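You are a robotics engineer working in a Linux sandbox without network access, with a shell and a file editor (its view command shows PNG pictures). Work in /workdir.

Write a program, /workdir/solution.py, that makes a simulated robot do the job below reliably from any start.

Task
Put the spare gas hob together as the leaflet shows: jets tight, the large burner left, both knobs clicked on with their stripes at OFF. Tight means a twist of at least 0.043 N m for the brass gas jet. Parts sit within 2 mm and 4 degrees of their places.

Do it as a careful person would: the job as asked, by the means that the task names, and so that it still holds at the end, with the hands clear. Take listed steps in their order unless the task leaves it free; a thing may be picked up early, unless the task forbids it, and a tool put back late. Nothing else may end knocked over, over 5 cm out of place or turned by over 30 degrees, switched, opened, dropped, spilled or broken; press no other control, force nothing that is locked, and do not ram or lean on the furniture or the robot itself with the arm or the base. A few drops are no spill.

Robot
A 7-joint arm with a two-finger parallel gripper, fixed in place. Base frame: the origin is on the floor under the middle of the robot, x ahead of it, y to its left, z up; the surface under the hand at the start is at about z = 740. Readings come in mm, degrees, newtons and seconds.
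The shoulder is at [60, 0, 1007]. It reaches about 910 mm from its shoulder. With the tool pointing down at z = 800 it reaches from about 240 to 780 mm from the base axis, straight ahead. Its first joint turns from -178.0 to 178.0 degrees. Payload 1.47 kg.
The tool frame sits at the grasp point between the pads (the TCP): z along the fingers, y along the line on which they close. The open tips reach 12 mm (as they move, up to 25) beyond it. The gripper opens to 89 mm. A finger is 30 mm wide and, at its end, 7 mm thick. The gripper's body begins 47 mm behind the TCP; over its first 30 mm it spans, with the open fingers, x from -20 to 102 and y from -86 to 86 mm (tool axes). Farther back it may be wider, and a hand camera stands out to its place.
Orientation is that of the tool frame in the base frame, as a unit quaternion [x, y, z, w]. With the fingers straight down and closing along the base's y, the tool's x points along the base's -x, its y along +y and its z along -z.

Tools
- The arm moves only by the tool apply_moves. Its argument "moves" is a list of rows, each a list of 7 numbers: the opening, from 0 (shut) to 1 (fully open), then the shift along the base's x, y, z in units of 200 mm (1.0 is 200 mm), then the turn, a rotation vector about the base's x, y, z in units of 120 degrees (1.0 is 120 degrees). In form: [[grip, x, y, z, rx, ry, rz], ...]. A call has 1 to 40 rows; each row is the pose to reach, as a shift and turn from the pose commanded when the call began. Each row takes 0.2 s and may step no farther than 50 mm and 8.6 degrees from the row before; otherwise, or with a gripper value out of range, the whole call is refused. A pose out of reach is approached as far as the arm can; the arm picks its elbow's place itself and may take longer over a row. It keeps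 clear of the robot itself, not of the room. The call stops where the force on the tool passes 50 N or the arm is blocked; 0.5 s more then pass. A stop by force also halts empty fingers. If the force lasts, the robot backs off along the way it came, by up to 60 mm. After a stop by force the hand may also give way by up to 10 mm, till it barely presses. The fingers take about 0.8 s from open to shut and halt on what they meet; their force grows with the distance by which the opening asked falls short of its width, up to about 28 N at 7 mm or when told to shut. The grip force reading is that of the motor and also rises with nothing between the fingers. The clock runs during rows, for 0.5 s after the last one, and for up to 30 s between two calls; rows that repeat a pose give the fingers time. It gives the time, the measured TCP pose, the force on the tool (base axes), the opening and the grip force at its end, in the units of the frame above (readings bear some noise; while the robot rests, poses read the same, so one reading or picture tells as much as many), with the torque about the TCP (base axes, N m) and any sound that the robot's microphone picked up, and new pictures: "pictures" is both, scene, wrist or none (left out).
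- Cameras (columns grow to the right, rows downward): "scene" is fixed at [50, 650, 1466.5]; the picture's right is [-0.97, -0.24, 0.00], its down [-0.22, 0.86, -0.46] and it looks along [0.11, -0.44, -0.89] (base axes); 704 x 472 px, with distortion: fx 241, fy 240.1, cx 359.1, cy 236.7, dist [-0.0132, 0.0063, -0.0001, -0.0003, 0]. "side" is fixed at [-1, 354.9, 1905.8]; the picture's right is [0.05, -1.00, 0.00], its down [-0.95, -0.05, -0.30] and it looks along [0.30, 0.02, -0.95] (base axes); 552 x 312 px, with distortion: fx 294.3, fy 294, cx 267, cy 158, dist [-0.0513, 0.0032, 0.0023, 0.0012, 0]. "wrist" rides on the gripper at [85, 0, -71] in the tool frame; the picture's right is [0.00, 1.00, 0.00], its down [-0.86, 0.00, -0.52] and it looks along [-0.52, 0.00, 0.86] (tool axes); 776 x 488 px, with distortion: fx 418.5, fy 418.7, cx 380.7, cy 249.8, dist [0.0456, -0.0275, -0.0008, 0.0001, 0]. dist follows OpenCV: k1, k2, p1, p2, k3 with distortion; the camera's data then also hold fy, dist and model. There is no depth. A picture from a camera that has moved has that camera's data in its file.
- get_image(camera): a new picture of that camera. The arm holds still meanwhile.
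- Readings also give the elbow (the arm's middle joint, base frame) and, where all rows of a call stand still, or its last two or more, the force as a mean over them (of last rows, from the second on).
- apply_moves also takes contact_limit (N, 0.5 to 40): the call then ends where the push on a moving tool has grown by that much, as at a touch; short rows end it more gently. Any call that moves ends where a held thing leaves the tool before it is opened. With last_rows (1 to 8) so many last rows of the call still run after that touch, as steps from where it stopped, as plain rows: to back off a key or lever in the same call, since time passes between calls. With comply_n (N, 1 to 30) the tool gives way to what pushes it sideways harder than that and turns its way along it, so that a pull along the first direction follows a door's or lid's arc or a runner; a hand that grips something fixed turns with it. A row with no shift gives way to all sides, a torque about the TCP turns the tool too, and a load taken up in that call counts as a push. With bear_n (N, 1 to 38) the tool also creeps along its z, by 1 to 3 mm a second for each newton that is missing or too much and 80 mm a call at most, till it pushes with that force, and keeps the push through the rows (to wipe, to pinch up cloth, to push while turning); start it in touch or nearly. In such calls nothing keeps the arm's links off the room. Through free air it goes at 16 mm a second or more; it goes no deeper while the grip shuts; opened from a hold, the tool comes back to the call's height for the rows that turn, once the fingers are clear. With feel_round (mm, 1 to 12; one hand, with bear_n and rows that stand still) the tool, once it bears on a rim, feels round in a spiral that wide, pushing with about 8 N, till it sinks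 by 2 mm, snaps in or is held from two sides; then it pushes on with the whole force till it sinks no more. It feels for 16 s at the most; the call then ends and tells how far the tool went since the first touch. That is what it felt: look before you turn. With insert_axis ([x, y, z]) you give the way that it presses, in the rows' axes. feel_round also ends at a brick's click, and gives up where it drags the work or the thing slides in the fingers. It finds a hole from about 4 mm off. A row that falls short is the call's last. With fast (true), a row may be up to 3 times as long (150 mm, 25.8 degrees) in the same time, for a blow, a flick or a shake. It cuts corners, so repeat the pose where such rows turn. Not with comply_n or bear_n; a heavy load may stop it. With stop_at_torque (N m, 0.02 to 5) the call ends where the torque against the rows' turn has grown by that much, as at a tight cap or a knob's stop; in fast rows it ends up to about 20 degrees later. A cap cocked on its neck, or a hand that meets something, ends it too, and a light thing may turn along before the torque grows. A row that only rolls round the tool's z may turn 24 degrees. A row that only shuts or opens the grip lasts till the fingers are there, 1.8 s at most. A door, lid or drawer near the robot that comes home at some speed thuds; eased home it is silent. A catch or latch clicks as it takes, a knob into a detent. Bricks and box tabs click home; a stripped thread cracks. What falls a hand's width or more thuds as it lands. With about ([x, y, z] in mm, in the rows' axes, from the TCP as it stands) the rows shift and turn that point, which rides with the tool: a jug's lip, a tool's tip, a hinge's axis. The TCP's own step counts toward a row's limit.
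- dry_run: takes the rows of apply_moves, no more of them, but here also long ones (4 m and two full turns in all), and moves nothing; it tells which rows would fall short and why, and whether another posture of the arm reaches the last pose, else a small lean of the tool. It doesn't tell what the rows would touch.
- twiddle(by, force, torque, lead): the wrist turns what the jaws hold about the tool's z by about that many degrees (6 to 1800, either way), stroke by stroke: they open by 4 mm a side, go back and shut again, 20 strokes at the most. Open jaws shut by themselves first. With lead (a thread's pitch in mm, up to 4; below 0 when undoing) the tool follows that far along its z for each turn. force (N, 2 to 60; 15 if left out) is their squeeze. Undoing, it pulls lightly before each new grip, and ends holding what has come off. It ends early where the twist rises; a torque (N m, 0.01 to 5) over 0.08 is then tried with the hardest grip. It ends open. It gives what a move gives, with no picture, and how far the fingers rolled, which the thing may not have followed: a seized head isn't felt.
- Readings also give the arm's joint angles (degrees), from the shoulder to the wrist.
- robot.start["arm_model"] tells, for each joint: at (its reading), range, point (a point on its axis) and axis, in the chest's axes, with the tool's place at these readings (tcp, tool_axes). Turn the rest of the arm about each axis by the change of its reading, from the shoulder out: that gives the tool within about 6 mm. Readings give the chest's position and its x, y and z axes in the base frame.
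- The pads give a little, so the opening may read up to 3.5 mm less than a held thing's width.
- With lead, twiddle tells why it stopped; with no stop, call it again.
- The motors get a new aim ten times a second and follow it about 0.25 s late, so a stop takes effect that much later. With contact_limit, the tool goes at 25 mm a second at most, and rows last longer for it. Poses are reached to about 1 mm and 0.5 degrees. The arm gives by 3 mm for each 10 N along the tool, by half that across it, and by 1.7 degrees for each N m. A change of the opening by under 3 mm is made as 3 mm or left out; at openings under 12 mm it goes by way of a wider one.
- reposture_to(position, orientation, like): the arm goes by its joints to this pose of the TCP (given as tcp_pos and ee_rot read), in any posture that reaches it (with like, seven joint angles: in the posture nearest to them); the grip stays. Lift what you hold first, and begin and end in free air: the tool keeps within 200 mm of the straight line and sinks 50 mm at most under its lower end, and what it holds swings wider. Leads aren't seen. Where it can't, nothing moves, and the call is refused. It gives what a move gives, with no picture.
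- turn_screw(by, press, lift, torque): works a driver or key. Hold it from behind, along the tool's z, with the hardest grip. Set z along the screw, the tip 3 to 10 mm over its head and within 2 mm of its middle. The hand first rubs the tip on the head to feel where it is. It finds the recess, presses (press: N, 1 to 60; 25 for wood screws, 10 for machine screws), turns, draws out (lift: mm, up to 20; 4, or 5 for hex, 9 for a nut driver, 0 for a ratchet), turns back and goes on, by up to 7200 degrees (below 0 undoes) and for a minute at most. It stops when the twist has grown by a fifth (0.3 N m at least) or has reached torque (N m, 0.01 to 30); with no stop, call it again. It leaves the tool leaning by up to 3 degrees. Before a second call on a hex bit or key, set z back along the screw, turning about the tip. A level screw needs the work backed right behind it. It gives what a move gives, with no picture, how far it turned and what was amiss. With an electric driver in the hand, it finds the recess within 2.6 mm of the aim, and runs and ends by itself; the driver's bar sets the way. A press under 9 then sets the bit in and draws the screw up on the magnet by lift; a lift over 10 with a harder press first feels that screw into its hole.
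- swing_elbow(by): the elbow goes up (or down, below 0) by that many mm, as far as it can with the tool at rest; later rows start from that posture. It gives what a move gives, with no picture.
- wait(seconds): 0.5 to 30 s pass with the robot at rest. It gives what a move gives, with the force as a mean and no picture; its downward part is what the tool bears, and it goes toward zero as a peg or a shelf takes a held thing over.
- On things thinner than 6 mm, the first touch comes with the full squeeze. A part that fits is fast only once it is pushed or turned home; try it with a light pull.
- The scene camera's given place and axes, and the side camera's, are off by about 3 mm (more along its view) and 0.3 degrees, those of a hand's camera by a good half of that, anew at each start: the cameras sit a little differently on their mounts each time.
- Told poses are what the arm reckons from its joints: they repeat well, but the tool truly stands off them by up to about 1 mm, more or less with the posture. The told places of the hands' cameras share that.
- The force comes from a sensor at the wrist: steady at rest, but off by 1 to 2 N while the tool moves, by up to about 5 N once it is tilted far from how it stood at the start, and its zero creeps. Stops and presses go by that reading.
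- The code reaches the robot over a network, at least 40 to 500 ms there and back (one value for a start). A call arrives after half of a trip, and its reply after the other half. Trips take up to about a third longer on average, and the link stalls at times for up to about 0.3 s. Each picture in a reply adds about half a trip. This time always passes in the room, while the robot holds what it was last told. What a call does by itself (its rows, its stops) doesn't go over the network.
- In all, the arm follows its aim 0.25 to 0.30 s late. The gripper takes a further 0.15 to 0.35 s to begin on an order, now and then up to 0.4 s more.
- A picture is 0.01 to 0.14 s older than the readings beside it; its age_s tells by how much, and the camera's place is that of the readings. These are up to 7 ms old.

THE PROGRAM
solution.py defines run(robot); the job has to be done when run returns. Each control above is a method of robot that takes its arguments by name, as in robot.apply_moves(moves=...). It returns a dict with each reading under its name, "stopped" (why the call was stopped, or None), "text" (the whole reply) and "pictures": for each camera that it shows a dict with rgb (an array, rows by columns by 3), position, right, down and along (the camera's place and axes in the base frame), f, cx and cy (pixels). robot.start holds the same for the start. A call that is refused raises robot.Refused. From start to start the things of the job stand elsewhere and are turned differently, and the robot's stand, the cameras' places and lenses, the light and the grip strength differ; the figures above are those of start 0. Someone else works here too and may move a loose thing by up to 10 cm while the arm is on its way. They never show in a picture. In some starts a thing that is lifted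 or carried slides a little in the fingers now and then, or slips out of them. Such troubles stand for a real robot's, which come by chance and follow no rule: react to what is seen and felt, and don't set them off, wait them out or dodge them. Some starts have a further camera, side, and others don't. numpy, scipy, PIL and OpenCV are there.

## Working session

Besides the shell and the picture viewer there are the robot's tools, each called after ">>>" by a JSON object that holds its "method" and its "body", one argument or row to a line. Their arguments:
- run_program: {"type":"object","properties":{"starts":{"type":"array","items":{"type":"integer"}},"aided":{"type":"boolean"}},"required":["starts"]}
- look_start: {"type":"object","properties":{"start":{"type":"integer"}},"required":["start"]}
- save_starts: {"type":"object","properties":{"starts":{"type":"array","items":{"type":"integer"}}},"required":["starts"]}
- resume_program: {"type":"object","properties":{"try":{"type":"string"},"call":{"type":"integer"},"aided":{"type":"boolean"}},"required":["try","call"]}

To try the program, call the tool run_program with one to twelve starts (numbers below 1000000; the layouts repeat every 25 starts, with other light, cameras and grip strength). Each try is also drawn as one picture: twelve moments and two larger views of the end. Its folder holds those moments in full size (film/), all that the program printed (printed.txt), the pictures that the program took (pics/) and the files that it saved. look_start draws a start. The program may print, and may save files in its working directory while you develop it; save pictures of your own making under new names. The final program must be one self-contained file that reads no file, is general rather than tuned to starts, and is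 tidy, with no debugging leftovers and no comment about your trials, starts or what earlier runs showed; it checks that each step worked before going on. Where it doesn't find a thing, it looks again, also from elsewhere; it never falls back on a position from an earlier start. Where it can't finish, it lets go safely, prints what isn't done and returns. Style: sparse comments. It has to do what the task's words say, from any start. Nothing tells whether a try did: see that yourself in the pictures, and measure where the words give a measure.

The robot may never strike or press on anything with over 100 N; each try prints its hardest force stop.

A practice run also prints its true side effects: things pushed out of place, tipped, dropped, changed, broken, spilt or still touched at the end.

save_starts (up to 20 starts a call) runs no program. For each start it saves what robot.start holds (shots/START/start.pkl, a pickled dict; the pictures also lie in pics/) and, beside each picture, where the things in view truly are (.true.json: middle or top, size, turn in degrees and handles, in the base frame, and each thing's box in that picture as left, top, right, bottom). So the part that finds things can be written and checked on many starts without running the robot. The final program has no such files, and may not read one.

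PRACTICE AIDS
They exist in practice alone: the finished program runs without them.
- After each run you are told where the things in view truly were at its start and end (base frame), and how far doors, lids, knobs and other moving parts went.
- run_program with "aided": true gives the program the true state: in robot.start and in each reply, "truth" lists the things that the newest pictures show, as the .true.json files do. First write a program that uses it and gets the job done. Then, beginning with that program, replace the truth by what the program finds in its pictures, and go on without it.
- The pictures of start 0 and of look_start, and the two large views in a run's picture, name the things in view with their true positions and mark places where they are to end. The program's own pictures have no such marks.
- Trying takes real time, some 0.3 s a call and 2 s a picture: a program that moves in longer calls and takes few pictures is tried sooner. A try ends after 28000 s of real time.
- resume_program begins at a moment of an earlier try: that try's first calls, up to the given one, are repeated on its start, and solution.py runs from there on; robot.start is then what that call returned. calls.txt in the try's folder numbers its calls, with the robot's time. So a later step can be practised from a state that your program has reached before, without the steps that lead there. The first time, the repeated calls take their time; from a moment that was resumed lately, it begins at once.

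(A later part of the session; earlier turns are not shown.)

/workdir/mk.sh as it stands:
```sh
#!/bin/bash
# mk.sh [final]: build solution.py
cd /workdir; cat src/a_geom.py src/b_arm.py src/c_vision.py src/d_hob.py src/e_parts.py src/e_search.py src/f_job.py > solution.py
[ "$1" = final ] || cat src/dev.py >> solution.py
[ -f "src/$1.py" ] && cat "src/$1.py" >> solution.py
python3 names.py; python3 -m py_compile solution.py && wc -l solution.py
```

>>> {"method": "run_program", "body": {
  "starts": [16,17,18,19,20,21,22,23,24,141,244,372]
}}

```text
start 16: the program ran to its end; ended at 874 s after 507 calls; force stops 0; side effects: none; picture: runs/029_start16/film.png
truly, at the start (base frame, mm): spare gas hob middle [693.0, 109.0, 770.0], turned -90.0 degrees; mixing tube middle [509.0, 318.0, 753.0], turned 92.0 degrees; steel drip ring middle [586.0, -195.0, 747.0], turned 66.0 degrees; large burner crown middle [630.0, -368.0, 749.0], turned 51.0 degrees; large burner cap middle [530.0, -324.0, 748.0], turned 167.0 degrees; iron pan support middle [797.0, -218.0, 768.0], turned 137.0 degrees; mixing tube middle [529.0, 155.0, 753.0], turned 114.0 degrees; steel drip ring middle [553.0, 405.0, 747.0], turned -90.0 degrees; small burner crown middle [546.0, 506.0, 749.0], turned -106.0 degrees; small burner cap middle [585.0, 620.0, 748.0], turned 148.0 degrees; iron pan support middle [752.0, 454.0, 768.0], turned 39.0 degrees; brass gas jet middle [515.0, 49.0, 747.0], turned -162.0 degrees; black gas knob middle [464.0, -7.0, 753.0], turned -180.0 degrees; brass gas jet middle [476.0, 164.0, 747.0], turned 104.0 degrees; black gas knob middle [488.0, 263.0, 753.0], turned 130.0 degrees
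truly, at the end (base frame, mm): spare gas hob middle [693.0, 109.0, 770.0], turned -90.0 degrees; mixing tube middle [724.0, 207.0, 803.0], turned 72.0 degrees; steel drip ring middle [724.0, 31.0, 797.0], turned 90.0 degrees; large burner crown middle [723.0, 208.0, 817.0], turned 101.0 degrees; large burner cap middle [724.0, 208.0, 828.0], turned -142.0 degrees; iron pan support middle [723.0, 31.0, 818.0], turned 180.0 degrees; mixing tube middle [724.0, 32.0, 803.0], turned 97.0 degrees; steel drip ring middle [725.0, 207.0, 797.0], turned -113.0 degrees; small burner crown middle [723.0, 31.0, 817.0], turned -150.0 degrees; small burner cap middle [722.0, 32.0, 828.0], turned 101.0 degrees; iron pan support middle [724.0, 208.0, 818.0], turned 0.0 degrees; black gas knob middle [605.0, 32.0, 805.0], turned -89.0 degrees; black gas knob middle [605.0, 208.0, 805.0], turned -90.0 degrees; gas hob leaflet middle [1014.0, 197.0, 873.0], turned -90.0 degrees

start 17: the program ran to its end; ended at 1573 s after 799 calls; force stops 0; side effects: none; picture: runs/029_start17/film.png
truly, at the start (base frame, mm): spare gas hob middle [561.0, 11.0, 770.0], turned -91.0 degrees; mixing tube middle [398.0, -107.0, 753.0], turned -16.0 degrees; steel drip ring middle [380.0, -293.0, 747.0], turned -87.0 degrees; large burner crown middle [635.0, -441.0, 749.0], turned 124.0 degrees; large burner cap middle [436.0, -467.0, 748.0], turned -113.0 degrees; iron pan support middle [588.0, -293.0, 768.0], turned -95.0 degrees; mixing tube middle [374.0, 192.0, 753.0], turned -19.0 degrees; steel drip ring middle [444.0, 336.0, 747.0], turned -33.0 degrees; small burner crown middle [498.0, 471.0, 749.0], turned 35.0 degrees; small burner cap middle [382.0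, 513.0, 748.0], turned -76.0 degrees; iron pan support middle [641.0, 320.0, 768.0], turned -4.0 degrees; brass gas jet middle [309.0, 26.0, 747.0], turned -161.0 degrees; black gas knob middle [394.0, -164.0, 753.0], turned -95.0 degrees; brass gas jet middle [356.0, -44.0, 747.0], turned 49.0 degrees; black gas knob middle [395.0, 108.0, 753.0], turned 88.0 degrees
truly, at the end (base frame, mm): spare gas hob middle [561.0, 11.0, 770.0], turned -91.0 degrees; mixing tube middle [591.0, -67.0, 803.0], turned -20.0 degrees; steel drip ring middle [591.0, -68.0, 797.0], turned -54.0 degrees; large burner crown middle [592.0, 108.0, 817.0], turned 176.0 degrees; large burner cap middle [592.0, 109.0, 828.0], turned -50.0 degrees; iron pan support middle [591.0, -67.0, 818.0], turned -90.0 degrees; mixing tube middle [593.0, 109.0, 803.0], turned -37.0 degrees; steel drip ring middle [593.0, 109.0, 797.0], turned -56.0 degrees; small burner crown middle [590.0, -67.0, 817.0], turned -20.0 degrees; small burner cap middle [591.0, -68.0, 828.0], turned -141.0 degrees; iron pan support middle [592.0, 110.0, 818.0], turned -1.0 degrees; brass gas jet middle [591.0, -66.0, 799.0], turned 71.0 degrees; black gas knob middle [473.0, -65.0, 805.0], turned -91.0 degrees; brass gas jet middle [592.0, 110.0, 799.0], turned 125.0 degrees; black gas knob middle [474.0, 111.0, 805.0], turned -91.0 degrees; gas hob leaflet middle [841.0, -85.0, 873.0], turned -85.0 degrees
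the drip ring is no longer where it was; trying again
stopped in row 1: the held thing left the tool; the commanded pose is now the measured one; trying again

start 18: the program ran to its end; ended at 990 s after 494 calls; force stops 0; side effects: none; picture: runs/029_start18/film.png
truly, at the start (base frame, mm): spare gas hob middle [543.0, 109.0, 770.0], turned -90.0 degrees; mixing tube middle [390.0, -132.0, 753.0], turned 7.0 degrees; steel drip ring middle [495.0, -233.0, 747.0], turned -85.0 degrees; large burner crown middle [530.0, -382.0, 749.0], turned -153.0 degrees; large burner cap middle [337.0, -303.0, 748.0], turned -66.0 degrees; iron pan support middle [675.0, -279.0, 768.0], turned 77.0 degrees; mixing tube middle [366.0, 287.0, 753.0], turned 170.0 degrees; steel drip ring middle [391.0, 416.0, 747.0], turned -117.0 degrees; small burner crown middle [361.0, 631.0, 749.0], turned -7.0 degrees; small burner cap middle [520.0, 572.0, 748.0], turned -4.0 degrees; iron pan support middle [597.0, 429.0, 768.0], turned -11.0 degrees; brass gas jet middle [383.0, 17.0, 747.0], turned -125.0 degrees; black gas knob middle [355.0, 69.0, 753.0], turned 164.0 degrees; brass gas jet middle [307.0, 91.0, 747.0], turned -124.0 degrees; black gas knob middle [340.0, 218.0, 753.0], turned 128.0 degrees
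truly, at the end (base frame, mm): spare gas hob middle [543.0, 109.0, 770.0], turned -90.0 degrees; mixing tube middle [573.0, 32.0, 803.0], turned 33.0 degrees; steel drip ring middle [573.0, 31.0, 797.0], turned -54.0 degrees; large burner crown middle [573.0, 208.0, 817.0], turned -92.0 degrees; large burner cap middle [574.0, 208.0, 828.0], turned -42.0 degrees; iron pan support middle [574.0, 32.0, 818.0], turned 90.0 degrees; mixing tube middle [573.0, 208.0, 803.0], turned 149.0 degrees; steel drip ring middle [574.0, 207.0, 797.0], turned -146.0 degrees; small burner crown middle [573.0, 33.0, 817.0], turned -68.0 degrees; small burner cap middle [573.0, 32.0, 828.0], turned -52.0 degrees; iron pan support middle [573.0, 208.0, 818.0], turned -90.0 degrees; brass gas jet middle [573.0, 32.0, 799.0], turned 69.0 degrees; black gas knob middle [455.0, 32.0, 805.0], turned -90.0 degrees; brass gas jet middle [573.0, 208.0, 799.0], turned 90.0 degrees; black gas knob middle [455.0, 208.0, 805.0], turned -90.0 degrees; gas hob leaflet middle [836.0, 174.0, 873.0], turned -88.0 degrees

start 19: the program ran to its end; ended at 1022 s after 470 calls; force stops 0; side effects: none; picture: runs/029_start19/film.png
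truly, at the start (base frame, mm): spare gas hob middle [443.0, 421.0, 770.0], turned -49.0 degrees; mixing tube middle [347.0, 215.0, 753.0], turned -156.0 degrees; steel drip ring middle [503.0, 90.0, 747.0], turned 134.0 degrees; large burner crown middle [807.0, -22.0, 749.0], turned -166.0 degrees; large burner cap middle [647.0, 24.0, 748.0], turned 120.0 degrees; iron pan support middle [758.0, 138.0, 768.0], turned 41.0 degrees; mixing tube middle [246.0, 300.0, 753.0], turned 110.0 degrees; steel drip ring middle [96.0, 497.0, 747.0], turned -45.0 degrees; small burner crown middle [29.0, 625.0, 749.0], turned -173.0 degrees; small burner cap middle [47.0, 756.0, 748.0], turned -54.0 degrees; iron pan support middle [242.0, 667.0, 768.0], turned -19.0 degrees; brass gas jet middle [383.0, 112.0, 747.0], turned -15.0 degrees; black gas knob middle [393.0, 178.0, 753.0], turned -10.0 degrees; brass gas jet middle [306.0, 321.0, 747.0], turned 98.0 degrees; black gas knob middle [196.0, 382.0, 753.0], turned 1.0 degrees
truly, at the end (base frame, mm): spare gas hob middle [443.0, 420.0, 770.0], turned -49.0 degrees; mixing tube middle [517.0, 383.0, 803.0], turned -153.0 degrees; steel drip ring middle [516.0, 382.0, 797.0], turned 163.0 degrees; large burner crown middle [401.0, 515.0, 817.0], turned -122.0 degrees; large burner cap middle [401.0, 514.0, 828.0], turned 175.0 degrees; iron pan support middle [517.0, 383.0, 818.0], turned 41.0 degrees; mixing tube middle [401.0, 515.0, 803.0], turned 106.0 degrees; steel drip ring middle [402.0, 515.0, 797.0], turned -74.0 degrees; small burner crown middle [517.0, 382.0, 817.0], turned 135.0 degrees; small burner cap middle [518.0, 382.0, 828.0], turned -106.0 degrees; iron pan support middle [400.0, 514.0,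 818.0], turned -49.0 degrees; brass gas jet middle [517.0, 382.0, 799.0], turned 115.0 degrees; black gas knob middle [428.0, 305.0, 805.0], turned -49.0 degrees; brass gas jet middle [401.0, 515.0, 799.0], turned 130.0 degrees; black gas knob middle [312.0, 437.0, 805.0], turned -49.0 degrees; gas hob leaflet middle [702.0, 584.0, 873.0], turned -43.0 degrees

start 20: the program ran to its end; ended at 971 s after 502 calls; force stops 0; side effects: none; picture: runs/029_start20/film.png
truly, at the start (base frame, mm): spare gas hob middle [455.0, 356.0, 770.0], turned -39.0 degrees; mixing tube middle [574.0, -85.0, 753.0], turned 50.0 degrees; steel drip ring middle [528.0, 23.0, 747.0], turned -29.0 degrees; large burner crown middle [707.0, -39.0, 749.0], turned 145.0 degrees; large burner cap middle [657.0, -140.0, 748.0], turned -159.0 degrees; iron pan support middle [758.0, 135.0, 768.0], turned -65.0 degrees; mixing tube middle [289.0, 250.0, 753.0], turned 70.0 degrees; steel drip ring middle [-46.0, 568.0, 747.0], turned -62.0 degrees; small burner crown middle [125.0, 535.0, 749.0], turned -57.0 degrees; small burner cap middle [84.0, 657.0, 748.0], turned -97.0 degrees; iron pan support middle [280.0, 639.0, 768.0], turned 149.0 degrees; brass gas jet middle [443.0, 126.0, 747.0], turned 55.0 degrees; black gas knob middle [581.0, 121.0, 753.0], turned 148.0 degrees; brass gas jet middle [350.0, 113.0, 747.0], turned 27.0 degrees; black gas knob middle [201.0, 354.0, 753.0], turned 36.0 degrees
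truly, at the end (base frame, mm): spare gas hob middle [455.0, 356.0, 770.0], turned -39.0 degrees; mixing tube middle [533.0, 331.0, 803.0], turned 94.0 degrees; steel drip ring middle [534.0, 331.0, 797.0], turned 2.0 degrees; large burner crown middle [398.0, 442.0, 817.0], turned -160.0 degrees; large burner cap middle [398.0, 442.0, 828.0], turned -93.0 degrees; iron pan support middle [534.0, 331.0, 818.0], turned -40.0 degrees; mixing tube middle [398.0, 442.0, 803.0], turned 41.0 degrees; steel drip ring middle [398.0, 441.0, 797.0], turned -109.0 degrees; small burner crown middle [533.0, 331.0, 817.0], turned -105.0 degrees; small burner cap middle [533.0, 331.0, 828.0], turned -150.0 degrees; iron pan support middle [397.0, 442.0, 818.0], turned 140.0 degrees; black gas knob middle [459.0, 239.0, 805.0], turned -40.0 degrees; black gas knob middle [323.0, 351.0, 805.0], turned -40.0 degrees; gas hob leaflet middle [663.0, 538.0, 873.0], turned -49.0 degrees
the mixing tube is no longer where it was; trying again

start 21: the program ran to its end; ended at 914 s after 456 calls; force stops 0; side effects: none; picture: runs/029_start21/film.png
truly, at the start (base frame, mm): spare gas hob middle [461.0, 398.0, 770.0], turned -44.0 degrees; mixing tube middle [319.0, 267.0, 753.0], turned -44.0 degrees; steel drip ring middle [553.0, 113.0, 747.0], turned -47.0 degrees; large burner crown middle [744.0, 2.0, 749.0], turned -124.0 degrees; large burner cap middle [657.0, 46.0, 748.0], turned -125.0 degrees; iron pan support middle [778.0, 275.0, 768.0], turned 60.0 degrees; mixing tube middle [149.0, 517.0, 753.0], turned -55.0 degrees; steel drip ring middle [16.0, 540.0, 747.0], turned 129.0 degrees; small burner crown middle [139.0, 595.0, 749.0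], turned -117.0 degrees; small burner cap middle [114.0, 757.0, 748.0], turned 93.0 degrees; iron pan support middle [280.0, 656.0, 768.0], turned -28.0 degrees; brass gas jet middle [400.0, 157.0, 747.0], turned 2.0 degrees; black gas knob middle [323.0, 198.0, 753.0], turned -62.0 degrees; brass gas jet middle [251.0, 365.0, 747.0], turned 21.0 degrees; black gas knob middle [195.0, 409.0, 753.0], turned -55.0 degrees
truly, at the end (base frame, mm): spare gas hob middle [461.0, 398.0, 770.0], turned -44.0 degrees; mixing tube middle [537.0, 365.0, 803.0], turned -53.0 degrees; steel drip ring middle [537.0, 364.0, 797.0], turned -23.0 degrees; large burner crown middle [412.0, 487.0, 817.0], turned -70.0 degrees; large burner cap middle [412.0, 488.0, 828.0], turned -74.0 degrees; iron pan support middle [538.0, 366.0, 818.0], turned 46.0 degrees; mixing tube middle [411.0, 488.0, 803.0], turned -81.0 degrees; steel drip ring middle [411.0, 488.0, 797.0], turned 88.0 degrees; small burner crown middle [538.0, 365.0, 817.0], turned -161.0 degrees; small burner cap middle [538.0, 366.0, 828.0], turned 45.0 degrees; iron pan support middle [410.0, 488.0, 818.0], turned -44.0 degrees; black gas knob middle [455.0, 281.0, 805.0], turned -44.0 degrees; black gas knob middle [328.0, 403.0, 805.0], turned -44.0 degrees; gas hob leaflet middle [644.0, 623.0, 873.0], turned -42.0 degrees

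start 22: the program ran to its end; ended at 1039 s after 603 calls; force stops 0; side effects: none; picture: runs/029_start22/film.png
truly, at the start (base frame, mm): spare gas hob middle [663.0, 109.0, 770.0], turned -93.0 degrees; mixing tube middle [483.0, 99.0, 753.0], turned -89.0 degrees; steel drip ring middle [575.0, -183.0, 747.0], turned -92.0 degrees; large burner crown middle [574.0, -310.0, 749.0], turned -30.0 degrees; large burner cap middle [453.0, -303.0, 748.0], turned 137.0 degrees; iron pan support middle [754.0, -268.0, 768.0], turned -172.0 degrees; mixing tube middle [414.0, 390.0, 753.0], turned 35.0 degrees; steel drip ring middle [503.0, 405.0, 747.0], turned -90.0 degrees; small burner crown middle [470.0, 525.0, 749.0], turned 140.0 degrees; small burner cap middle [461.0, 605.0, 748.0], turned 156.0 degrees; iron pan support middle [707.0, 430.0, 768.0], turned -120.0 degrees; brass gas jet middle [427.0, 60.0, 747.0], turned -95.0 degrees; black gas knob middle [438.0, -88.0, 753.0], turned 103.0 degrees; brass gas jet middle [505.0, 193.0, 747.0], turned 169.0 degrees; black gas knob middle [477.0, 275.0, 753.0], turned -167.0 degrees
truly, at the end (base frame, mm): spare gas hob middle [663.0, 109.0, 770.0], turned -93.0 degrees; mixing tube middle [689.0, 31.0, 803.0], turned -100.0 degrees; steel drip ring middle [689.0, 31.0, 797.0], turned -69.0 degrees; large burner crown middle [699.0, 207.0, 817.0], turned 19.0 degrees; large burner cap middle [699.0, 208.0, 828.0], turned 165.0 degrees; iron pan support middle [690.0, 31.0, 818.0], turned 177.0 degrees; mixing tube middle [698.0, 207.0, 803.0], turned 49.0 degrees; steel drip ring middle [698.0, 207.0, 797.0], turned -115.0 degrees; small burner crown middle [690.0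, 32.0, 817.0], turned 90.0 degrees; small burner cap middle [690.0, 31.0, 828.0], turned 102.0 degrees; iron pan support middle [697.0, 206.0, 818.0], turned 177.0 degrees; black gas knob middle [572.0, 36.0, 805.0], turned -92.0 degrees; black gas knob middle [580.0, 212.0, 805.0], turned -93.0 degrees; gas hob leaflet middle [952.0, 141.0, 873.0], turned -84.0 degrees
stopped in row 2: the held thing left the tool; the commanded pose is now the measured one; trying again
the knob does not find its seat; trying again

start 23: the program ran to its end; ended at 1221 s after 642 calls; force stops 0; side effects: none; picture: runs/029_start23/film.png
truly, at the start (base frame, mm): spare gas hob middle [522.0, -20.0, 770.0], turned -89.0 degrees; mixing tube middle [356.0, -1.0, 753.0], turned 101.0 degrees; steel drip ring middle [352.0, -348.0, 747.0], turned -81.0 degrees; large burner crown middle [515.0, -524.0, 749.0], turned -46.0 degrees; large burner cap middle [350.0, -564.0, 748.0], turned 48.0 degrees; iron pan support middle [586.0, -379.0, 768.0], turned -5.0 degrees; mixing tube middle [382.0, 376.0, 753.0], turned 58.0 degrees; steel drip ring middle [324.0, 244.0, 747.0], turned -92.0 degrees; small burner crown middle [351.0, 477.0, 749.0], turned 171.0 degrees; small burner cap middle [558.0, 443.0, 748.0], turned -42.0 degrees; iron pan support middle [519.0, 278.0, 768.0], turned -89.0 degrees; brass gas jet middle [353.0, -89.0, 747.0], turned 137.0 degrees; black gas knob middle [325.0, -176.0, 753.0], turned 150.0 degrees; brass gas jet middle [299.0, -25.0, 747.0], turned -36.0 degrees; black gas knob middle [328.0, 104.0, 753.0], turned 121.0 degrees
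truly, at the end (base frame, mm): spare gas hob middle [522.0, -20.0, 770.0], turned -89.0 degrees; mixing tube middle [554.0, -97.0, 803.0], turned 108.0 degrees; steel drip ring middle [555.0, -98.0, 797.0], turned -42.0 degrees; large burner crown middle [551.0, 79.0, 817.0], turned 115.0 degrees; large burner cap middle [551.0, 79.0, 828.0], turned 106.0 degrees; iron pan support middle [554.0, -96.0, 818.0], turned 1.0 degrees; mixing tube middle [550.0, 80.0, 803.0], turned 29.0 degrees; steel drip ring middle [551.0, 79.0, 797.0], turned -126.0 degrees; small burner crown middle [554.0, -97.0, 817.0], turned 101.0 degrees; small burner cap middle [554.0, -96.0, 828.0], turned -95.0 degrees; iron pan support middle [550.0, 80.0, 818.0], turned -89.0 degrees; brass gas jet middle [553.0, -97.0, 799.0], turned 96.0 degrees; black gas knob middle [435.0, -99.0, 805.0], turned -89.0 degrees; brass gas jet middle [550.0, 79.0, 799.0], turned 117.0 degrees; black gas knob middle [432.0, 77.0, 805.0], turned -89.0 degrees; gas hob leaflet middle [798.0, -30.0, 873.0], turned -91.0 degrees
the arm cannot follow the way; trying again
the arm cannot follow the way; trying again
the arm cannot follow the way; trying again
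the arm cannot follow the way; trying again
the arm cannot follow the way; trying again
the arm cannot follow the way; trying again
the arm cannot follow the way; trying again
the arm cannot follow the way; trying again
the arm cannot follow the way; trying again
the large crown does not sit right

start 24: the program ran to its end; ended at 1393 s after 643 calls; force stops 0; side effects: none; picture: runs/029_start24/film.png
truly, at the start (base frame, mm): spare gas hob middle [393.0, 397.0, 770.0], turned -43.0 degrees; mixing tube middle [291.0, 214.0, 753.0], turned -53.0 degrees; steel drip ring middle [475.0, 70.0, 747.0], turned -31.0 degrees; large burner crown middle [741.0, 147.0, 749.0], turned 51.0 degrees; large burner cap middle [570.0, -50.0, 748.0], turned 176.0 degrees; iron pan support middle [611.0, 196.0, 768.0], turned -47.0 degrees; mixing tube middle [91.0, 376.0, 753.0], turned 133.0 degrees; steel drip ring middle [75.0, 508.0, 747.0], turned 153.0 degrees; small burner crown middle [27.0, 742.0, 749.0], turned 17.0 degrees; small burner cap middle [144.0, 774.0, 748.0], turned 144.0 degrees; iron pan support middle [200.0, 651.0, 768.0], turned 130.0 degrees; brass gas jet middle [242.0, 275.0, 747.0], turned 174.0 degrees; black gas knob middle [374.0, 172.0, 753.0], turned 6.0 degrees; brass gas jet middle [273.0, 167.0, 747.0], turned -115.0 degrees; black gas knob middle [164.0, 370.0, 753.0], turned -156.0 degrees
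truly, at the end (base frame, mm): spare gas hob middle [393.0, 396.0, 770.0], turned -43.0 degrees; mixing tube middle [470.0, 365.0, 803.0], turned -50.0 degrees; steel drip ring middle [469.0, 365.0, 797.0], turned 2.0 degrees; large burner crown middle [340.0, 486.0, 817.0], turned 114.0 degrees; large burner cap middle [341.0, 486.0, 828.0], turned -116.0 degrees; iron pan support middle [469.0, 365.0, 818.0], turned -43.0 degrees; mixing tube middle [341.0, 486.0, 803.0], turned 155.0 degrees; steel drip ring middle [342.0, 486.0, 797.0], turned 125.0 degrees; small burner crown middle [470.0, 365.0, 817.0], turned -49.0 degrees; small burner cap middle [469.0, 365.0, 828.0], turned 17.0 degrees; iron pan support middle [341.0, 485.0, 818.0], turned 137.0 degrees; black gas knob middle [389.0, 279.0, 805.0], turned -43.0 degrees; black gas knob middle [260.0, 400.0, 805.0], turned -43.0 degrees; gas hob leaflet middle [637.0, 554.0, 873.0], turned -39.0 degrees
stopped in row 6: the held thing left the tool; the commanded pose is now the measured one; trying again
the small cap does not find its seat; trying again
stopped in row 4: the held thing left the tool; the commanded pose is now the measured one; trying again
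stopped in row 5: the held thing left the tool; the commanded pose is now the measured one; trying again

start 141: the program ran to its end; ended at 1522 s after 695 calls; force stops 0; side effects: none; picture: runs/029_start141/film.png
truly, at the start (base frame, mm): spare gas hob middle [693.0, 109.0, 770.0], turned -90.0 degrees; mixing tube middle [509.0, 318.0, 753.0], turned 92.0 degrees; steel drip ring middle [586.0, -195.0, 747.0], turned 66.0 degrees; large burner crown middle [630.0, -368.0, 749.0], turned 51.0 degrees; large burner cap middle [530.0, -324.0, 748.0], turned 167.0 degrees; iron pan support middle [797.0, -218.0, 768.0], turned 137.0 degrees; mixing tube middle [529.0, 155.0, 753.0], turned 114.0 degrees; steel drip ring middle [553.0, 405.0, 747.0], turned -90.0 degrees; small burner crown middle [546.0, 506.0, 749.0], turned -106.0 degrees; small burner cap middle [585.0, 620.0, 748.0], turned 148.0 degrees; iron pan support middle [752.0, 454.0, 768.0], turned 39.0 degrees; brass gas jet middle [515.0, 49.0, 747.0], turned -162.0 degrees; black gas knob middle [464.0, -7.0, 753.0], turned -180.0 degrees; brass gas jet middle [476.0, 164.0, 747.0], turned 104.0 degrees; black gas knob middle [488.0, 263.0, 753.0], turned 130.0 degrees
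truly, at the end (base frame, mm): spare gas hob middle [693.0, 109.0, 770.0], turned -90.0 degrees; mixing tube middle [724.0, 207.0, 803.0], turned 72.0 degrees; steel drip ring middle [721.0, 31.0, 797.0], turned 89.0 degrees; large burner crown middle [723.0, 208.0, 817.0], turned 101.0 degrees; large burner cap middle [724.0, 208.0, 828.0], turned -141.0 degrees; iron pan support middle [723.0, 31.0, 818.0], turned 180.0 degrees; mixing tube middle [722.0, 31.0, 803.0], turned 89.0 degrees; steel drip ring middle [724.0, 206.0, 797.0], turned -108.0 degrees; small burner crown middle [723.0, 32.0, 817.0], turned 84.0 degrees; small burner cap middle [723.0, 32.0, 828.0], turned 103.0 degrees; iron pan support middle [723.0, 208.0, 818.0], turned 0.0 degrees; brass gas jet middle [723.0, 32.0, 799.0], turned 73.0 degrees; black gas knob middle [605.0, 32.0, 805.0], turned -90.0 degrees; brass gas jet middle [723.0, 208.0, 799.0], turned 133.0 degrees; black gas knob middle [605.0, 208.0, 805.0], turned -90.0 degrees; gas hob leaflet middle [1014.0, 197.0, 873.0], turned -90.0 degrees
the jet is no longer where it was; trying again
the drip ring has slid in the fingers; trying again
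stopped in row 2: the held thing left the tool; the commanded pose is now the measured one; trying again
the small cap has slid in the fingers; trying again
stopped in row 6: the held thing left the tool; the commanded pose is now the measured one; trying again

start 244: the program ran to its end; ended at 956 s after 518 calls; force stops 0; side effects: none; picture: runs/029_start244/film.png
truly, at the start (base frame, mm): spare gas hob middle [443.0, 421.0, 770.0], turned -49.0 degrees; mixing tube middle [347.0, 215.0, 753.0], turned -156.0 degrees; steel drip ring middle [503.0, 90.0, 747.0], turned 134.0 degrees; large burner crown middle [807.0, -22.0, 749.0], turned -166.0 degrees; large burner cap middle [647.0, 24.0, 748.0], turned 120.0 degrees; iron pan support middle [758.0, 138.0, 768.0], turned 41.0 degrees; mixing tube middle [246.0, 300.0, 753.0], turned 110.0 degrees; steel drip ring middle [96.0, 497.0, 747.0], turned -45.0 degrees; small burner crown middle [29.0, 625.0, 749.0], turned -173.0 degrees; small burner cap middle [47.0, 756.0, 748.0], turned -54.0 degrees; iron pan support middle [242.0, 667.0, 768.0], turned -19.0 degrees; brass gas jet middle [383.0, 112.0, 747.0], turned -15.0 degrees; black gas knob middle [393.0, 178.0, 753.0], turned -10.0 degrees; brass gas jet middle [306.0, 321.0, 747.0], turned 98.0 degrees; black gas knob middle [196.0, 382.0, 753.0], turned 1.0 degrees
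truly, at the end (base frame, mm): spare gas hob middle [443.0, 421.0, 770.0], turned -49.0 degrees; mixing tube middle [517.0, 382.0, 803.0], turned -154.0 degrees; steel drip ring middle [516.0, 383.0, 797.0], turned 163.0 degrees; large burner crown middle [402.0, 515.0, 817.0], turned -123.0 degrees; large burner cap middle [402.0, 516.0, 828.0], turned 175.0 degrees; iron pan support middle [517.0, 382.0, 818.0], turned 41.0 degrees; mixing tube middle [401.0, 515.0, 803.0], turned 108.0 degrees; steel drip ring middle [401.0, 516.0, 797.0], turned -76.0 degrees; small burner crown middle [517.0, 383.0, 817.0], turned 146.0 degrees; small burner cap middle [518.0, 383.0, 828.0], turned -106.0 degrees; iron pan support middle [401.0, 516.0, 818.0], turned -49.0 degrees; brass gas jet middle [517.0, 382.0, 799.0], turned 136.0 degrees; black gas knob middle [428.0, 305.0, 805.0], turned -49.0 degrees; brass gas jet middle [401.0, 515.0, 799.0], turned 130.0 degrees; black gas knob middle [312.0, 437.0, 805.0], turned -49.0 degrees; gas hob leaflet middle [702.0, 584.0, 873.0], turned -43.0 degrees
the small crown is no longer where it was; trying again

start 372: the program ran to its end; ended at 813 s after 478 calls; force stops 0; side effects: none; picture: runs/029_start372/film.png
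truly, at the start (base frame, mm): spare gas hob middle [663.0, 109.0, 770.0], turned -93.0 degrees; mixing tube middle [483.0, 99.0, 753.0], turned -89.0 degrees; steel drip ring middle [575.0, -183.0, 747.0], turned -92.0 degrees; large burner crown middle [574.0, -310.0, 749.0], turned -30.0 degrees; large burner cap middle [453.0, -303.0, 748.0], turned 137.0 degrees; iron pan support middle [754.0, -268.0, 768.0], turned -172.0 degrees; mixing tube middle [414.0, 390.0, 753.0], turned 35.0 degrees; steel drip ring middle [503.0, 405.0, 747.0], turned -90.0 degrees; small burner crown middle [470.0, 525.0, 749.0], turned 140.0 degrees; small burner cap middle [461.0, 605.0, 748.0], turned 156.0 degrees; iron pan support middle [707.0, 430.0, 768.0], turned -120.0 degrees; brass gas jet middle [427.0, 60.0, 747.0], turned -95.0 degrees; black gas knob middle [438.0, -88.0, 753.0], turned 103.0 degrees; brass gas jet middle [505.0, 193.0, 747.0], turned 169.0 degrees; black gas knob middle [477.0, 275.0, 753.0], turned -167.0 degrees
truly, at the end (base frame, mm): spare gas hob middle [663.0, 109.0, 770.0], turned -93.0 degrees; mixing tube middle [690.0, 31.0, 803.0], turned -100.0 degrees; steel drip ring middle [690.0, 31.0, 797.0], turned -69.0 degrees; large burner crown middle [699.0, 207.0, 817.0], turned 19.0 degrees; large burner cap middle [700.0, 207.0, 828.0], turned 177.0 degrees; iron pan support middle [690.0, 31.0, 818.0], turned 177.0 degrees; mixing tube middle [698.0, 207.0, 803.0], turned 51.0 degrees; steel drip ring middle [699.0, 207.0, 797.0], turned -115.0 degrees; small burner crown middle [690.0, 31.0, 817.0], turned 91.0 degrees; small burner cap middle [690.0, 31.0, 828.0], turned 102.0 degrees; iron pan support middle [698.0, 207.0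, 818.0], turned 177.0 degrees; black gas knob middle [572.0, 36.0, 805.0], turned -92.0 degrees; black gas knob middle [580.0, 212.0, 805.0], turned -92.0 degrees; gas hob leaflet middle [952.0, 141.0, 873.0], turned -84.0 degrees
the jet is no longer where it was; trying again
```

```bash
cd /workdir; cp solution.py good029.py; mkdir -p bak3; cp src/*.py bak3/; ls runs/029_start23/film; head -5 runs/029_start23/calls.txt | cut -c1-250; grep -c . runs/029_start23/calls.txt; grep -n "reach" runs/029_start23/calls.txt | cut -c1-260 | head -30
```

```text
00_0s.png
01_34s.png
02_75s.png
03_101s.png
04_145s.png
05_207s.png
06_294s.png
07_496s.png
08_761s.png
09_895s.png
10_1047s.png
11_1221s.png
1 4.2 s reposture_to
2 5.6 s apply_moves
3 5.9 s get_image
4 7.8 s apply_moves
5 9.1 s swing_elbow
642
```

View /workdir/runs/029_start23/film.png

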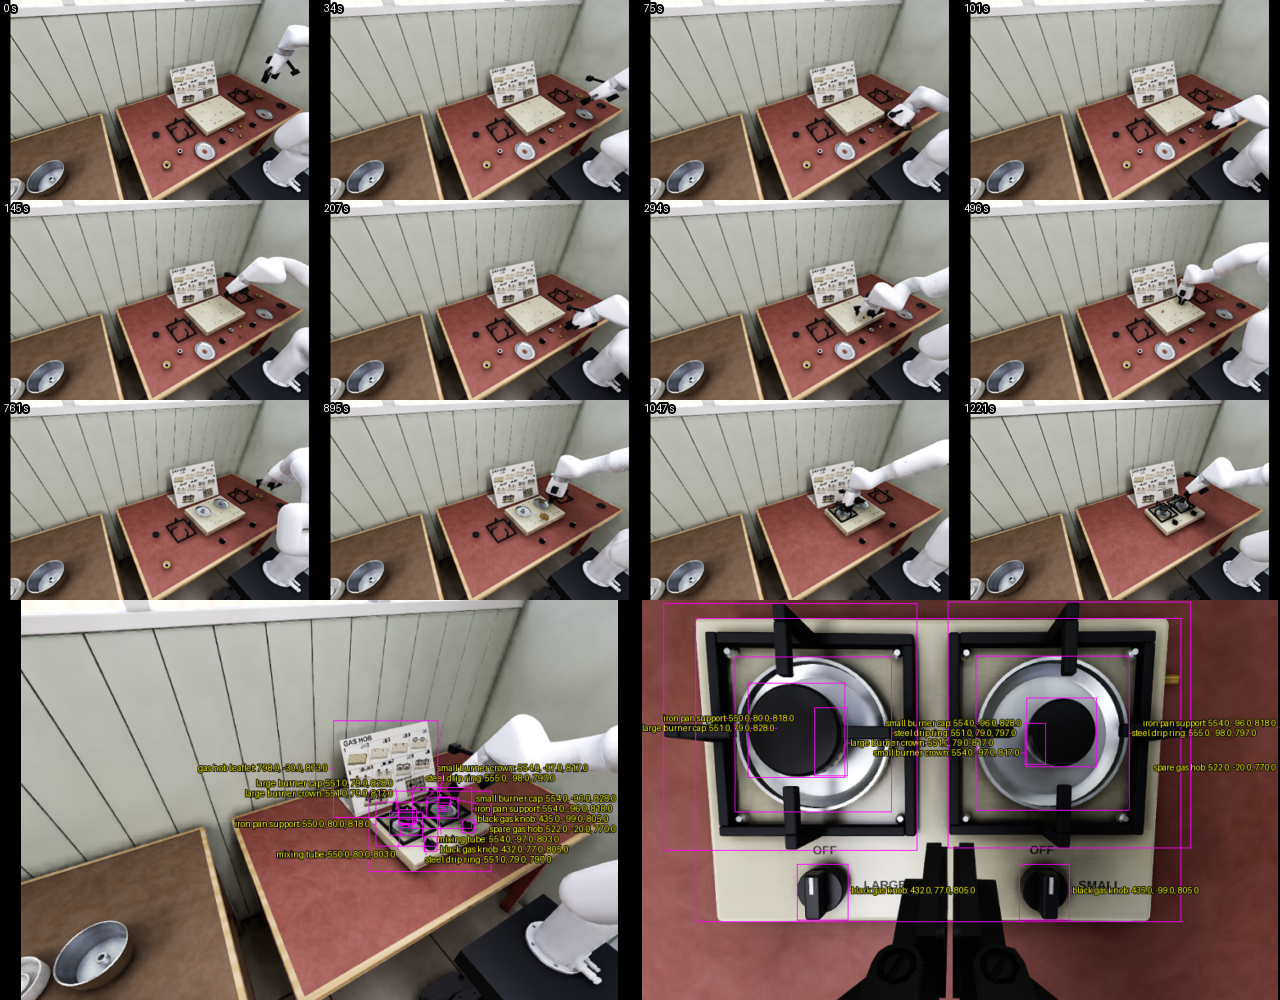

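```bash
cd /workdir && ./mk.sh
```

```text
1724 solution.py
```

>>> {"method": "run_program", "body": {
  "starts": [23,48,17,43],
  "aided": true
}}

```text
start 23: the program ran to its end; ended at 1095 s after 593 calls; force stops 0; side effects: none; picture: runs/030_start23/film.png
truly, at the start (base frame, mm): spare gas hob middle [522.0, -20.0, 770.0], turned -89.0 degrees; mixing tube middle [356.0, -1.0, 753.0], turned 101.0 degrees; steel drip ring middle [352.0, -348.0, 747.0], turned -81.0 degrees; large burner crown middle [515.0, -524.0, 749.0], turned -46.0 degrees; large burner cap middle [350.0, -564.0, 748.0], turned 48.0 degrees; iron pan support middle [586.0, -379.0, 768.0], turned -5.0 degrees; mixing tube middle [382.0, 376.0, 753.0], turned 58.0 degrees; steel drip ring middle [324.0, 244.0, 747.0], turned -92.0 degrees; small burner crown middle [351.0, 477.0, 749.0], turned 171.0 degrees; small burner cap middle [558.0, 443.0, 748.0], turned -42.0 degrees; iron pan support middle [519.0, 278.0, 768.0], turned -89.0 degrees; brass gas jet middle [353.0, -89.0, 747.0], turned 137.0 degrees; black gas knob middle [325.0, -176.0, 753.0], turned 150.0 degrees; brass gas jet middle [299.0, -25.0, 747.0], turned -36.0 degrees; black gas knob middle [328.0, 104.0, 753.0], turned 121.0 degrees
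truly, at the end (base frame, mm): spare gas hob middle [522.0, -20.0, 770.0], turned -89.0 degrees; mixing tube middle [553.0, -96.0, 803.0], turned 90.0 degrees; steel drip ring middle [553.0, -97.0, 797.0], turned -42.0 degrees; large burner crown middle [550.0, 80.0, 817.0], turned 12.0 degrees; large burner cap middle [550.0, 79.0, 828.0], turned 105.0 degrees; iron pan support middle [554.0, -97.0, 818.0], turned 1.0 degrees; mixing tube middle [550.0, 80.0, 803.0], turned 18.0 degrees; steel drip ring middle [551.0, 80.0, 797.0], turned -126.0 degrees; small burner crown middle [554.0, -96.0, 817.0], turned 101.0 degrees; small burner cap middle [553.0, -96.0, 828.0], turned -95.0 degrees; iron pan support middle [549.0, 80.0, 818.0], turned -89.0 degrees; brass gas jet middle [553.0, -97.0, 799.0], turned 94.0 degrees; black gas knob middle [435.0, -99.0, 805.0], turned -89.0 degrees; brass gas jet middle [550.0, 79.0, 799.0], turned 102.0 degrees; black gas knob middle [432.0, 77.0, 805.0], turned -89.0 degrees; gas hob leaflet middle [798.0, -30.0, 873.0], turned -91.0 degrees
the arm cannot follow the way; trying again
the arm cannot follow the way; trying again
the arm cannot follow the way; trying again
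the arm cannot follow the way; trying again
the arm cannot follow the way; trying again
the arm cannot follow the way; trying again
the arm cannot follow the way; trying again
the arm cannot follow the way; trying again
the arm cannot follow the way; trying again
the jet is no longer where it was; trying again
calls 593 pictures 129 time 1094.8

start 48: the program ran to its end; ended at 1044 s after 525 calls; force stops 0; side effects: none; picture: runs/030_start48/film.png
truly, at the start (base frame, mm): spare gas hob middle [522.0, -20.0, 770.0], turned -89.0 degrees; mixing tube middle [356.0, -1.0, 753.0], turned 101.0 degrees; steel drip ring middle [352.0, -348.0, 747.0], turned -81.0 degrees; large burner crown middle [515.0, -524.0, 749.0], turned -46.0 degrees; large burner cap middle [350.0, -564.0, 748.0], turned 48.0 degrees; iron pan support middle [586.0, -379.0, 768.0], turned -5.0 degrees; mixing tube middle [382.0, 376.0, 753.0], turned 58.0 degrees; steel drip ring middle [324.0, 244.0, 747.0], turned -92.0 degrees; small burner crown middle [351.0, 477.0, 749.0], turned 171.0 degrees; small burner cap middle [558.0, 443.0, 748.0], turned -42.0 degrees; iron pan support middle [519.0, 278.0, 768.0], turned -89.0 degrees; brass gas jet middle [353.0, -89.0, 747.0], turned 137.0 degrees; black gas knob middle [325.0, -176.0, 753.0], turned 150.0 degrees; brass gas jet middle [299.0, -25.0, 747.0], turned -36.0 degrees; black gas knob middle [328.0, 104.0, 753.0], turned 121.0 degrees
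truly, at the end (base frame, mm): spare gas hob middle [522.0, -20.0, 770.0], turned -89.0 degrees; mixing tube middle [553.0, -97.0, 803.0], turned 92.0 degrees; steel drip ring middle [554.0, -97.0, 797.0], turned -43.0 degrees; large burner crown middle [550.0, 79.0, 817.0], turned 12.0 degrees; large burner cap middle [551.0, 79.0, 828.0], turned 105.0 degrees; iron pan support middle [553.0, -97.0, 818.0], turned 1.0 degrees; mixing tube middle [550.0, 79.0, 803.0], turned 18.0 degrees; steel drip ring middle [551.0, 79.0, 797.0], turned -125.0 degrees; small burner crown middle [553.0, -96.0, 817.0], turned 101.0 degrees; small burner cap middle [553.0, -96.0, 828.0], turned -96.0 degrees; iron pan support middle [550.0, 79.0, 818.0], turned -89.0 degrees; black gas knob middle [435.0, -99.0, 805.0], turned -89.0 degrees; brass gas jet middle [550.0, 79.0, 799.0], turned 119.0 degrees; black gas knob middle [432.0, 77.0, 805.0], turned -89.0 degrees; gas hob leaflet middle [798.0, -30.0, 873.0], turned -91.0 degrees
the arm cannot follow the way; trying again
the arm cannot follow the way; trying again
the arm cannot follow the way; trying again
the arm cannot follow the way; trying again
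calls 525 pictures 109 time 1043.2

start 17: the program ran to its end; ended at 965 s after 532 calls; force stops 0; side effects: none; picture: runs/030_start17/film.png
truly, at the start (base frame, mm): spare gas hob middle [561.0, 11.0, 770.0], turned -91.0 degrees; mixing tube middle [398.0, -107.0, 753.0], turned -16.0 degrees; steel drip ring middle [380.0, -293.0, 747.0], turned -87.0 degrees; large burner crown middle [635.0, -441.0, 749.0], turned 124.0 degrees; large burner cap middle [436.0, -467.0, 748.0], turned -113.0 degrees; iron pan support middle [588.0, -293.0, 768.0], turned -95.0 degrees; mixing tube middle [374.0, 192.0, 753.0], turned -19.0 degrees; steel drip ring middle [444.0, 336.0, 747.0], turned -33.0 degrees; small burner crown middle [498.0, 471.0, 749.0], turned 35.0 degrees; small burner cap middle [382.0, 513.0, 748.0], turned -76.0 degrees; iron pan support middle [641.0, 320.0, 768.0], turned -4.0 degrees; brass gas jet middle [309.0, 26.0, 747.0], turned -161.0 degrees; black gas knob middle [394.0, -164.0, 753.0], turned -95.0 degrees; brass gas jet middle [356.0, -44.0, 747.0], turned 49.0 degrees; black gas knob middle [395.0, 108.0, 753.0], turned 88.0 degrees
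truly, at the end (base frame, mm): spare gas hob middle [561.0, 11.0, 770.0], turned -91.0 degrees; mixing tube middle [398.0, -107.0, 753.0], turned -16.0 degrees; steel drip ring middle [380.0, -293.0, 747.0], turned -87.0 degrees; large burner crown middle [635.0, -441.0, 749.0], turned 124.0 degrees; large burner cap middle [436.0, -467.0, 748.0], turned -113.0 degrees; iron pan support middle [588.0, -293.0, 768.0], turned -95.0 degrees; mixing tube middle [374.0, 192.0, 753.0], turned -19.0 degrees; steel drip ring middle [444.0, 336.0, 747.0], turned -33.0 degrees; small burner crown middle [498.0, 471.0, 749.0], turned 35.0 degrees; small burner cap middle [382.0, 513.0, 748.0], turned -76.0 degrees; iron pan support middle [641.0, 320.0, 768.0], turned -4.0 degrees; brass gas jet middle [309.0, 26.0, 747.0], turned -161.0 degrees; black gas knob middle [394.0, -164.0, 753.0], turned -95.0 degrees; brass gas jet middle [592.0, 110.0, 799.0], turned 117.0 degrees; black gas knob middle [395.0, 108.0, 753.0], turned 88.0 degrees
the jet is not to be found
Not done: the right jet
Not done: the left mixing tube
Not done: the right mixing tube
Not done: the left drip ring
Not done: the right drip ring
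Not done: the left large crown
Not done: the right small crown
Not done: the left large cap
Not done: the right small cap
Not done: the left pan support
Not done: the right pan support
Not done: the left knob
Not done: the right knob
calls 532 pictures 124 time 964.4

start 43: the program ran to its end; ended at 1143 s after 573 calls; force stops 0; side effects: none; picture: runs/030_start43/film.png
truly, at the start (base frame, mm): spare gas hob middle [543.0, 109.0, 770.0], turned -90.0 degrees; mixing tube middle [390.0, -132.0, 753.0], turned 7.0 degrees; steel drip ring middle [495.0, -233.0, 747.0], turned -85.0 degrees; large burner crown middle [530.0, -382.0, 749.0], turned -153.0 degrees; large burner cap middle [337.0, -303.0, 748.0], turned -66.0 degrees; iron pan support middle [675.0, -279.0, 768.0], turned 77.0 degrees; mixing tube middle [366.0, 287.0, 753.0], turned 170.0 degrees; steel drip ring middle [391.0, 416.0, 747.0], turned -117.0 degrees; small burner crown middle [361.0, 631.0, 749.0], turned -7.0 degrees; small burner cap middle [520.0, 572.0, 748.0], turned -4.0 degrees; iron pan support middle [597.0, 429.0, 768.0], turned -11.0 degrees; brass gas jet middle [383.0, 17.0, 747.0], turned -125.0 degrees; black gas knob middle [355.0, 69.0, 753.0], turned 164.0 degrees; brass gas jet middle [307.0, 91.0, 747.0], turned -124.0 degrees; black gas knob middle [340.0, 218.0, 753.0], turned 128.0 degrees
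truly, at the end (base frame, mm): spare gas hob middle [543.0, 109.0, 770.0], turned -90.0 degrees; mixing tube middle [573.0, 31.0, 803.0], turned 33.0 degrees; steel drip ring middle [574.0, 31.0, 797.0], turned -53.0 degrees; large burner crown middle [573.0, 207.0, 817.0], turned -88.0 degrees; large burner cap middle [572.0, 207.0, 828.0], turned -42.0 degrees; iron pan support middle [573.0, 32.0, 818.0], turned 90.0 degrees; mixing tube middle [573.0, 207.0, 803.0], turned 149.0 degrees; steel drip ring middle [574.0, 207.0, 797.0], turned -146.0 degrees; small burner crown middle [573.0, 31.0, 817.0], turned -70.0 degrees; small burner cap middle [573.0, 32.0, 828.0], turned -52.0 degrees; iron pan support middle [573.0, 208.0, 818.0], turned -90.0 degrees; brass gas jet middle [573.0, 32.0, 799.0], turned 73.0 degrees; black gas knob middle [455.0, 32.0, 805.0], turned -90.0 degrees; brass gas jet middle [573.0, 208.0, 799.0], turned 134.0 degrees; black gas knob middle [455.0, 208.0, 805.0], turned -90.0 degrees; gas hob leaflet middle [836.0, 174.0, 873.0], turned -88.0 degrees
the jet is no longer where it was; trying again
the knob does not find its seat; trying again
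calls 573 pictures 127 time 1142.8
```

```bash
cd /workdir; grep -n -E "^(!!|## (exam|choose|resting|advance))|thud|reach" runs/030_start17/log.txt | grep -v swing_elbow | sed -E 's/Mz \S+ //' | cut -c1-220 | head -40
```

```text
40:38 look_at.travel.go t 65.0 [306.2, 34.8, 843.6] F [0.4, -0.1, -0.1] w 88.7 q [70, -98, -65, 181, -90, 98, 88] out of reach, approached as far as the arm can: row 9 (row 9: joint 4 at its end (1 is at the shoulder); s
41:!! examine the arm cannot follow the way
42:39 look_at.travel.go t 66.1 [308.5, 33.0, 844.0] F [-0.1, 0.0, -0.2] w 88.7 q [68, -98, -65, 181, -90, 96, 84] out of reach, approached as far as the arm can: row 1 (row 1: joint 4 at its end (1 is at the shoulder); s
48:## examine jet at [72.0, -235.0, -50.0] -> [67.8, -234.1, -43.0] tilt 90 err [0.3, -0.9, -0.0] true tilt 90 yaw 49.0 mine -132.0
49:## choose_grasp ready False w 14 twist 57 pitch -0 roll 0 slack 424 intr 0
59:## resting_hand at [-0.0, -112.0, 0.0] head -90 pitch 0 tilt 90
77:## examine jet at [0.0, -112.0, 0.0] -> [0.6, -112.6, 7.0] tilt 90 err [-0.4, -1.1, -0.0] true tilt 90 yaw 179.0 mine 90.0
78:## choose_grasp ready False w 14 twist 90 pitch 70 roll 0 slack 227 intr 0
88:## resting_hand at [-0.0, -112.0, 0.0] head 94 pitch -20 tilt 0
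102:## examine jet at [0.0, -112.0, 0.0] -> [1.0, -112.3, 9.0] tilt 0 err [-0.1, -0.5, 0.0] true tilt 0 yaw 104.0 mine 0.0
103:## choose_grasp ready True w 14 twist 0 pitch 0 roll 0 slack 299 intr 0
130:## advance DONE jet -1 setbacks 0.5 t 261.0 cpu 10
152:## examine jet at [641.0, 7.0, -50.0] -> None
170:## examine jet at [642.0, -38.0, -50.0] -> None
190:## examine jet at [642.0, -244.0, -50.0] -> None
193:171 look_at.travel.go t 352.9 [459.2, 593.3, 850.3] F [0.4, -0.2, -0.3] w 88.7 q [47, 73, -6, 26, -142, -53, 127] out of reach, approached as far as the arm can: row 9 (row 9: the arm is stretched; short by 29.0 mm a
194:172 travel.descend.go t 353.9 [460.5, 594.3, 849.4] F [0.2, 0.2, -0.1] w 88.7 q [47, 73, -7, 26, -142, -53, 127] out of reach, approached as far as the arm can: row 1 (row 1: the arm is stretched; short by 3.0 mm and
196:174 look_at.travel.go t 355.9 [463.3, 593.7, 849.3] F [0.2, -0.1, -0.4] w 88.7 q [47, 74, -9, 25, -140, -53, 127] out of reach, approached as far as the arm can: row 1 (row 1: the arm is stretched; short by 32.0 mm a
197:175 travel.descend.go t 357.2 [465.0, 593.8, 846.1] F [0.3, 0.0, -0.1] w 88.7 q [48, 74, -10, 25, -138, -53, 126] out of reach, approached as far as the arm can: row 2 (row 2: the arm is stretched; short by 7.0 mm an
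200:178 look_at.travel.go t 360.5 [467.6, 593.6, 850.4] F [-0.2, 0.0, -0.6] w 88.7 q [48, 74, -13, 25, -135, -53, 125] out of reach, approached as far as the arm can: row 1 (row 1: the arm is stretched; short by 33.0 mm 
201:179 travel.descend.go t 361.8 [470.9, 593.3, 850.4] F [0.3, -0.3, 0.0] w 88.7 q [48, 73, -17, 27, -130, -53, 123] out of reach, approached as far as the arm can: row 2 (row 2: the arm is stretched; short by 7.0 mm an
203:181 look_at.travel.go t 363.7 [471.5, 593.2, 850.2] F [0.3, 0.1, -0.1] w 88.7 q [48, 74, -17, 26, -130, -53, 123] out of reach, approached as far as the arm can: row 1 (row 1: the arm is stretched; short by 34.0 mm a
204:182 travel.descend.go t 365.0 [473.0, 593.3, 849.5] F [0.6, 0.0, -0.1] w 88.7 q [49, 74, -18, 26, -128, -53, 123] out of reach, approached as far as the arm can: row 1 (row 1: the arm is stretched; short by 3.0 mm an
206:## examine jet at [-649.0, -135.0, -50.0] -> None
207:184 look_at.travel.go t 368.2 [529.8, 511.3, 925.8] F [0.6, 0.0, 0.0] w 88.7 q [55, 68, -62, 31, -107, -67, 145] out of reach, approached as far as the arm can: row 4 (row 4: the arm is stretched; short by 28.0 mm an
236:213 look_at.travel.go t 420.6 [307.3, 34.6, 850.5] F [0.0, 0.0, 0.0] w 88.7 q [70, -104, -65, 181, -90, 102, 83] out of reach, approached as far as the arm can: row 9 (row 9: joint 4 at its end (1 is at the shoulder)
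237:!! examine the arm cannot follow the way
238:214 look_at.travel.go t 421.7 [308.9, 23.9, 851.4] F [0.3, 0.1, 0.1] w 88.7 q [67, -105, -65, 181, -90, 102, 81] out of reach, approached as far as the arm can: row 1 (row 1: joint 4 at its end (1 is at the shoulder)
263:## examine jet at [641.0, -246.0, -50.0] -> None
280:## examine jet at [640.0, 6.0, -50.0] -> None
297:## examine jet at [640.0, -39.0, -50.0] -> None
318:## examine jet at [-647.0, -134.0, -50.0] -> None
334:## examine jet at [-668.0, -154.0, -50.0] -> None
362:333 look_at.travel.go t 635.9 [307.5, 34.8, 850.0] F [-0.3, 0.3, 0.1] w 88.7 q [69, -104, -65, 182, -90, 101, 82] out of reach, approached as far as the arm can: row 9 (row 9: joint 4 at its end (1 is at the shoulder
363:!! examine the arm cannot follow the way
395:## examine jet at [641.0, 84.0, -50.0] -> None
415:## examine jet at [642.0, -131.0, -50.0] -> None
432:## examine jet at [642.0, -184.0, -50.0] -> None
446:## examine jet at [-648.0, -70.0, -50.0] -> None
464:## examine jet at [-647.0, -196.0, -50.0] -> None
```

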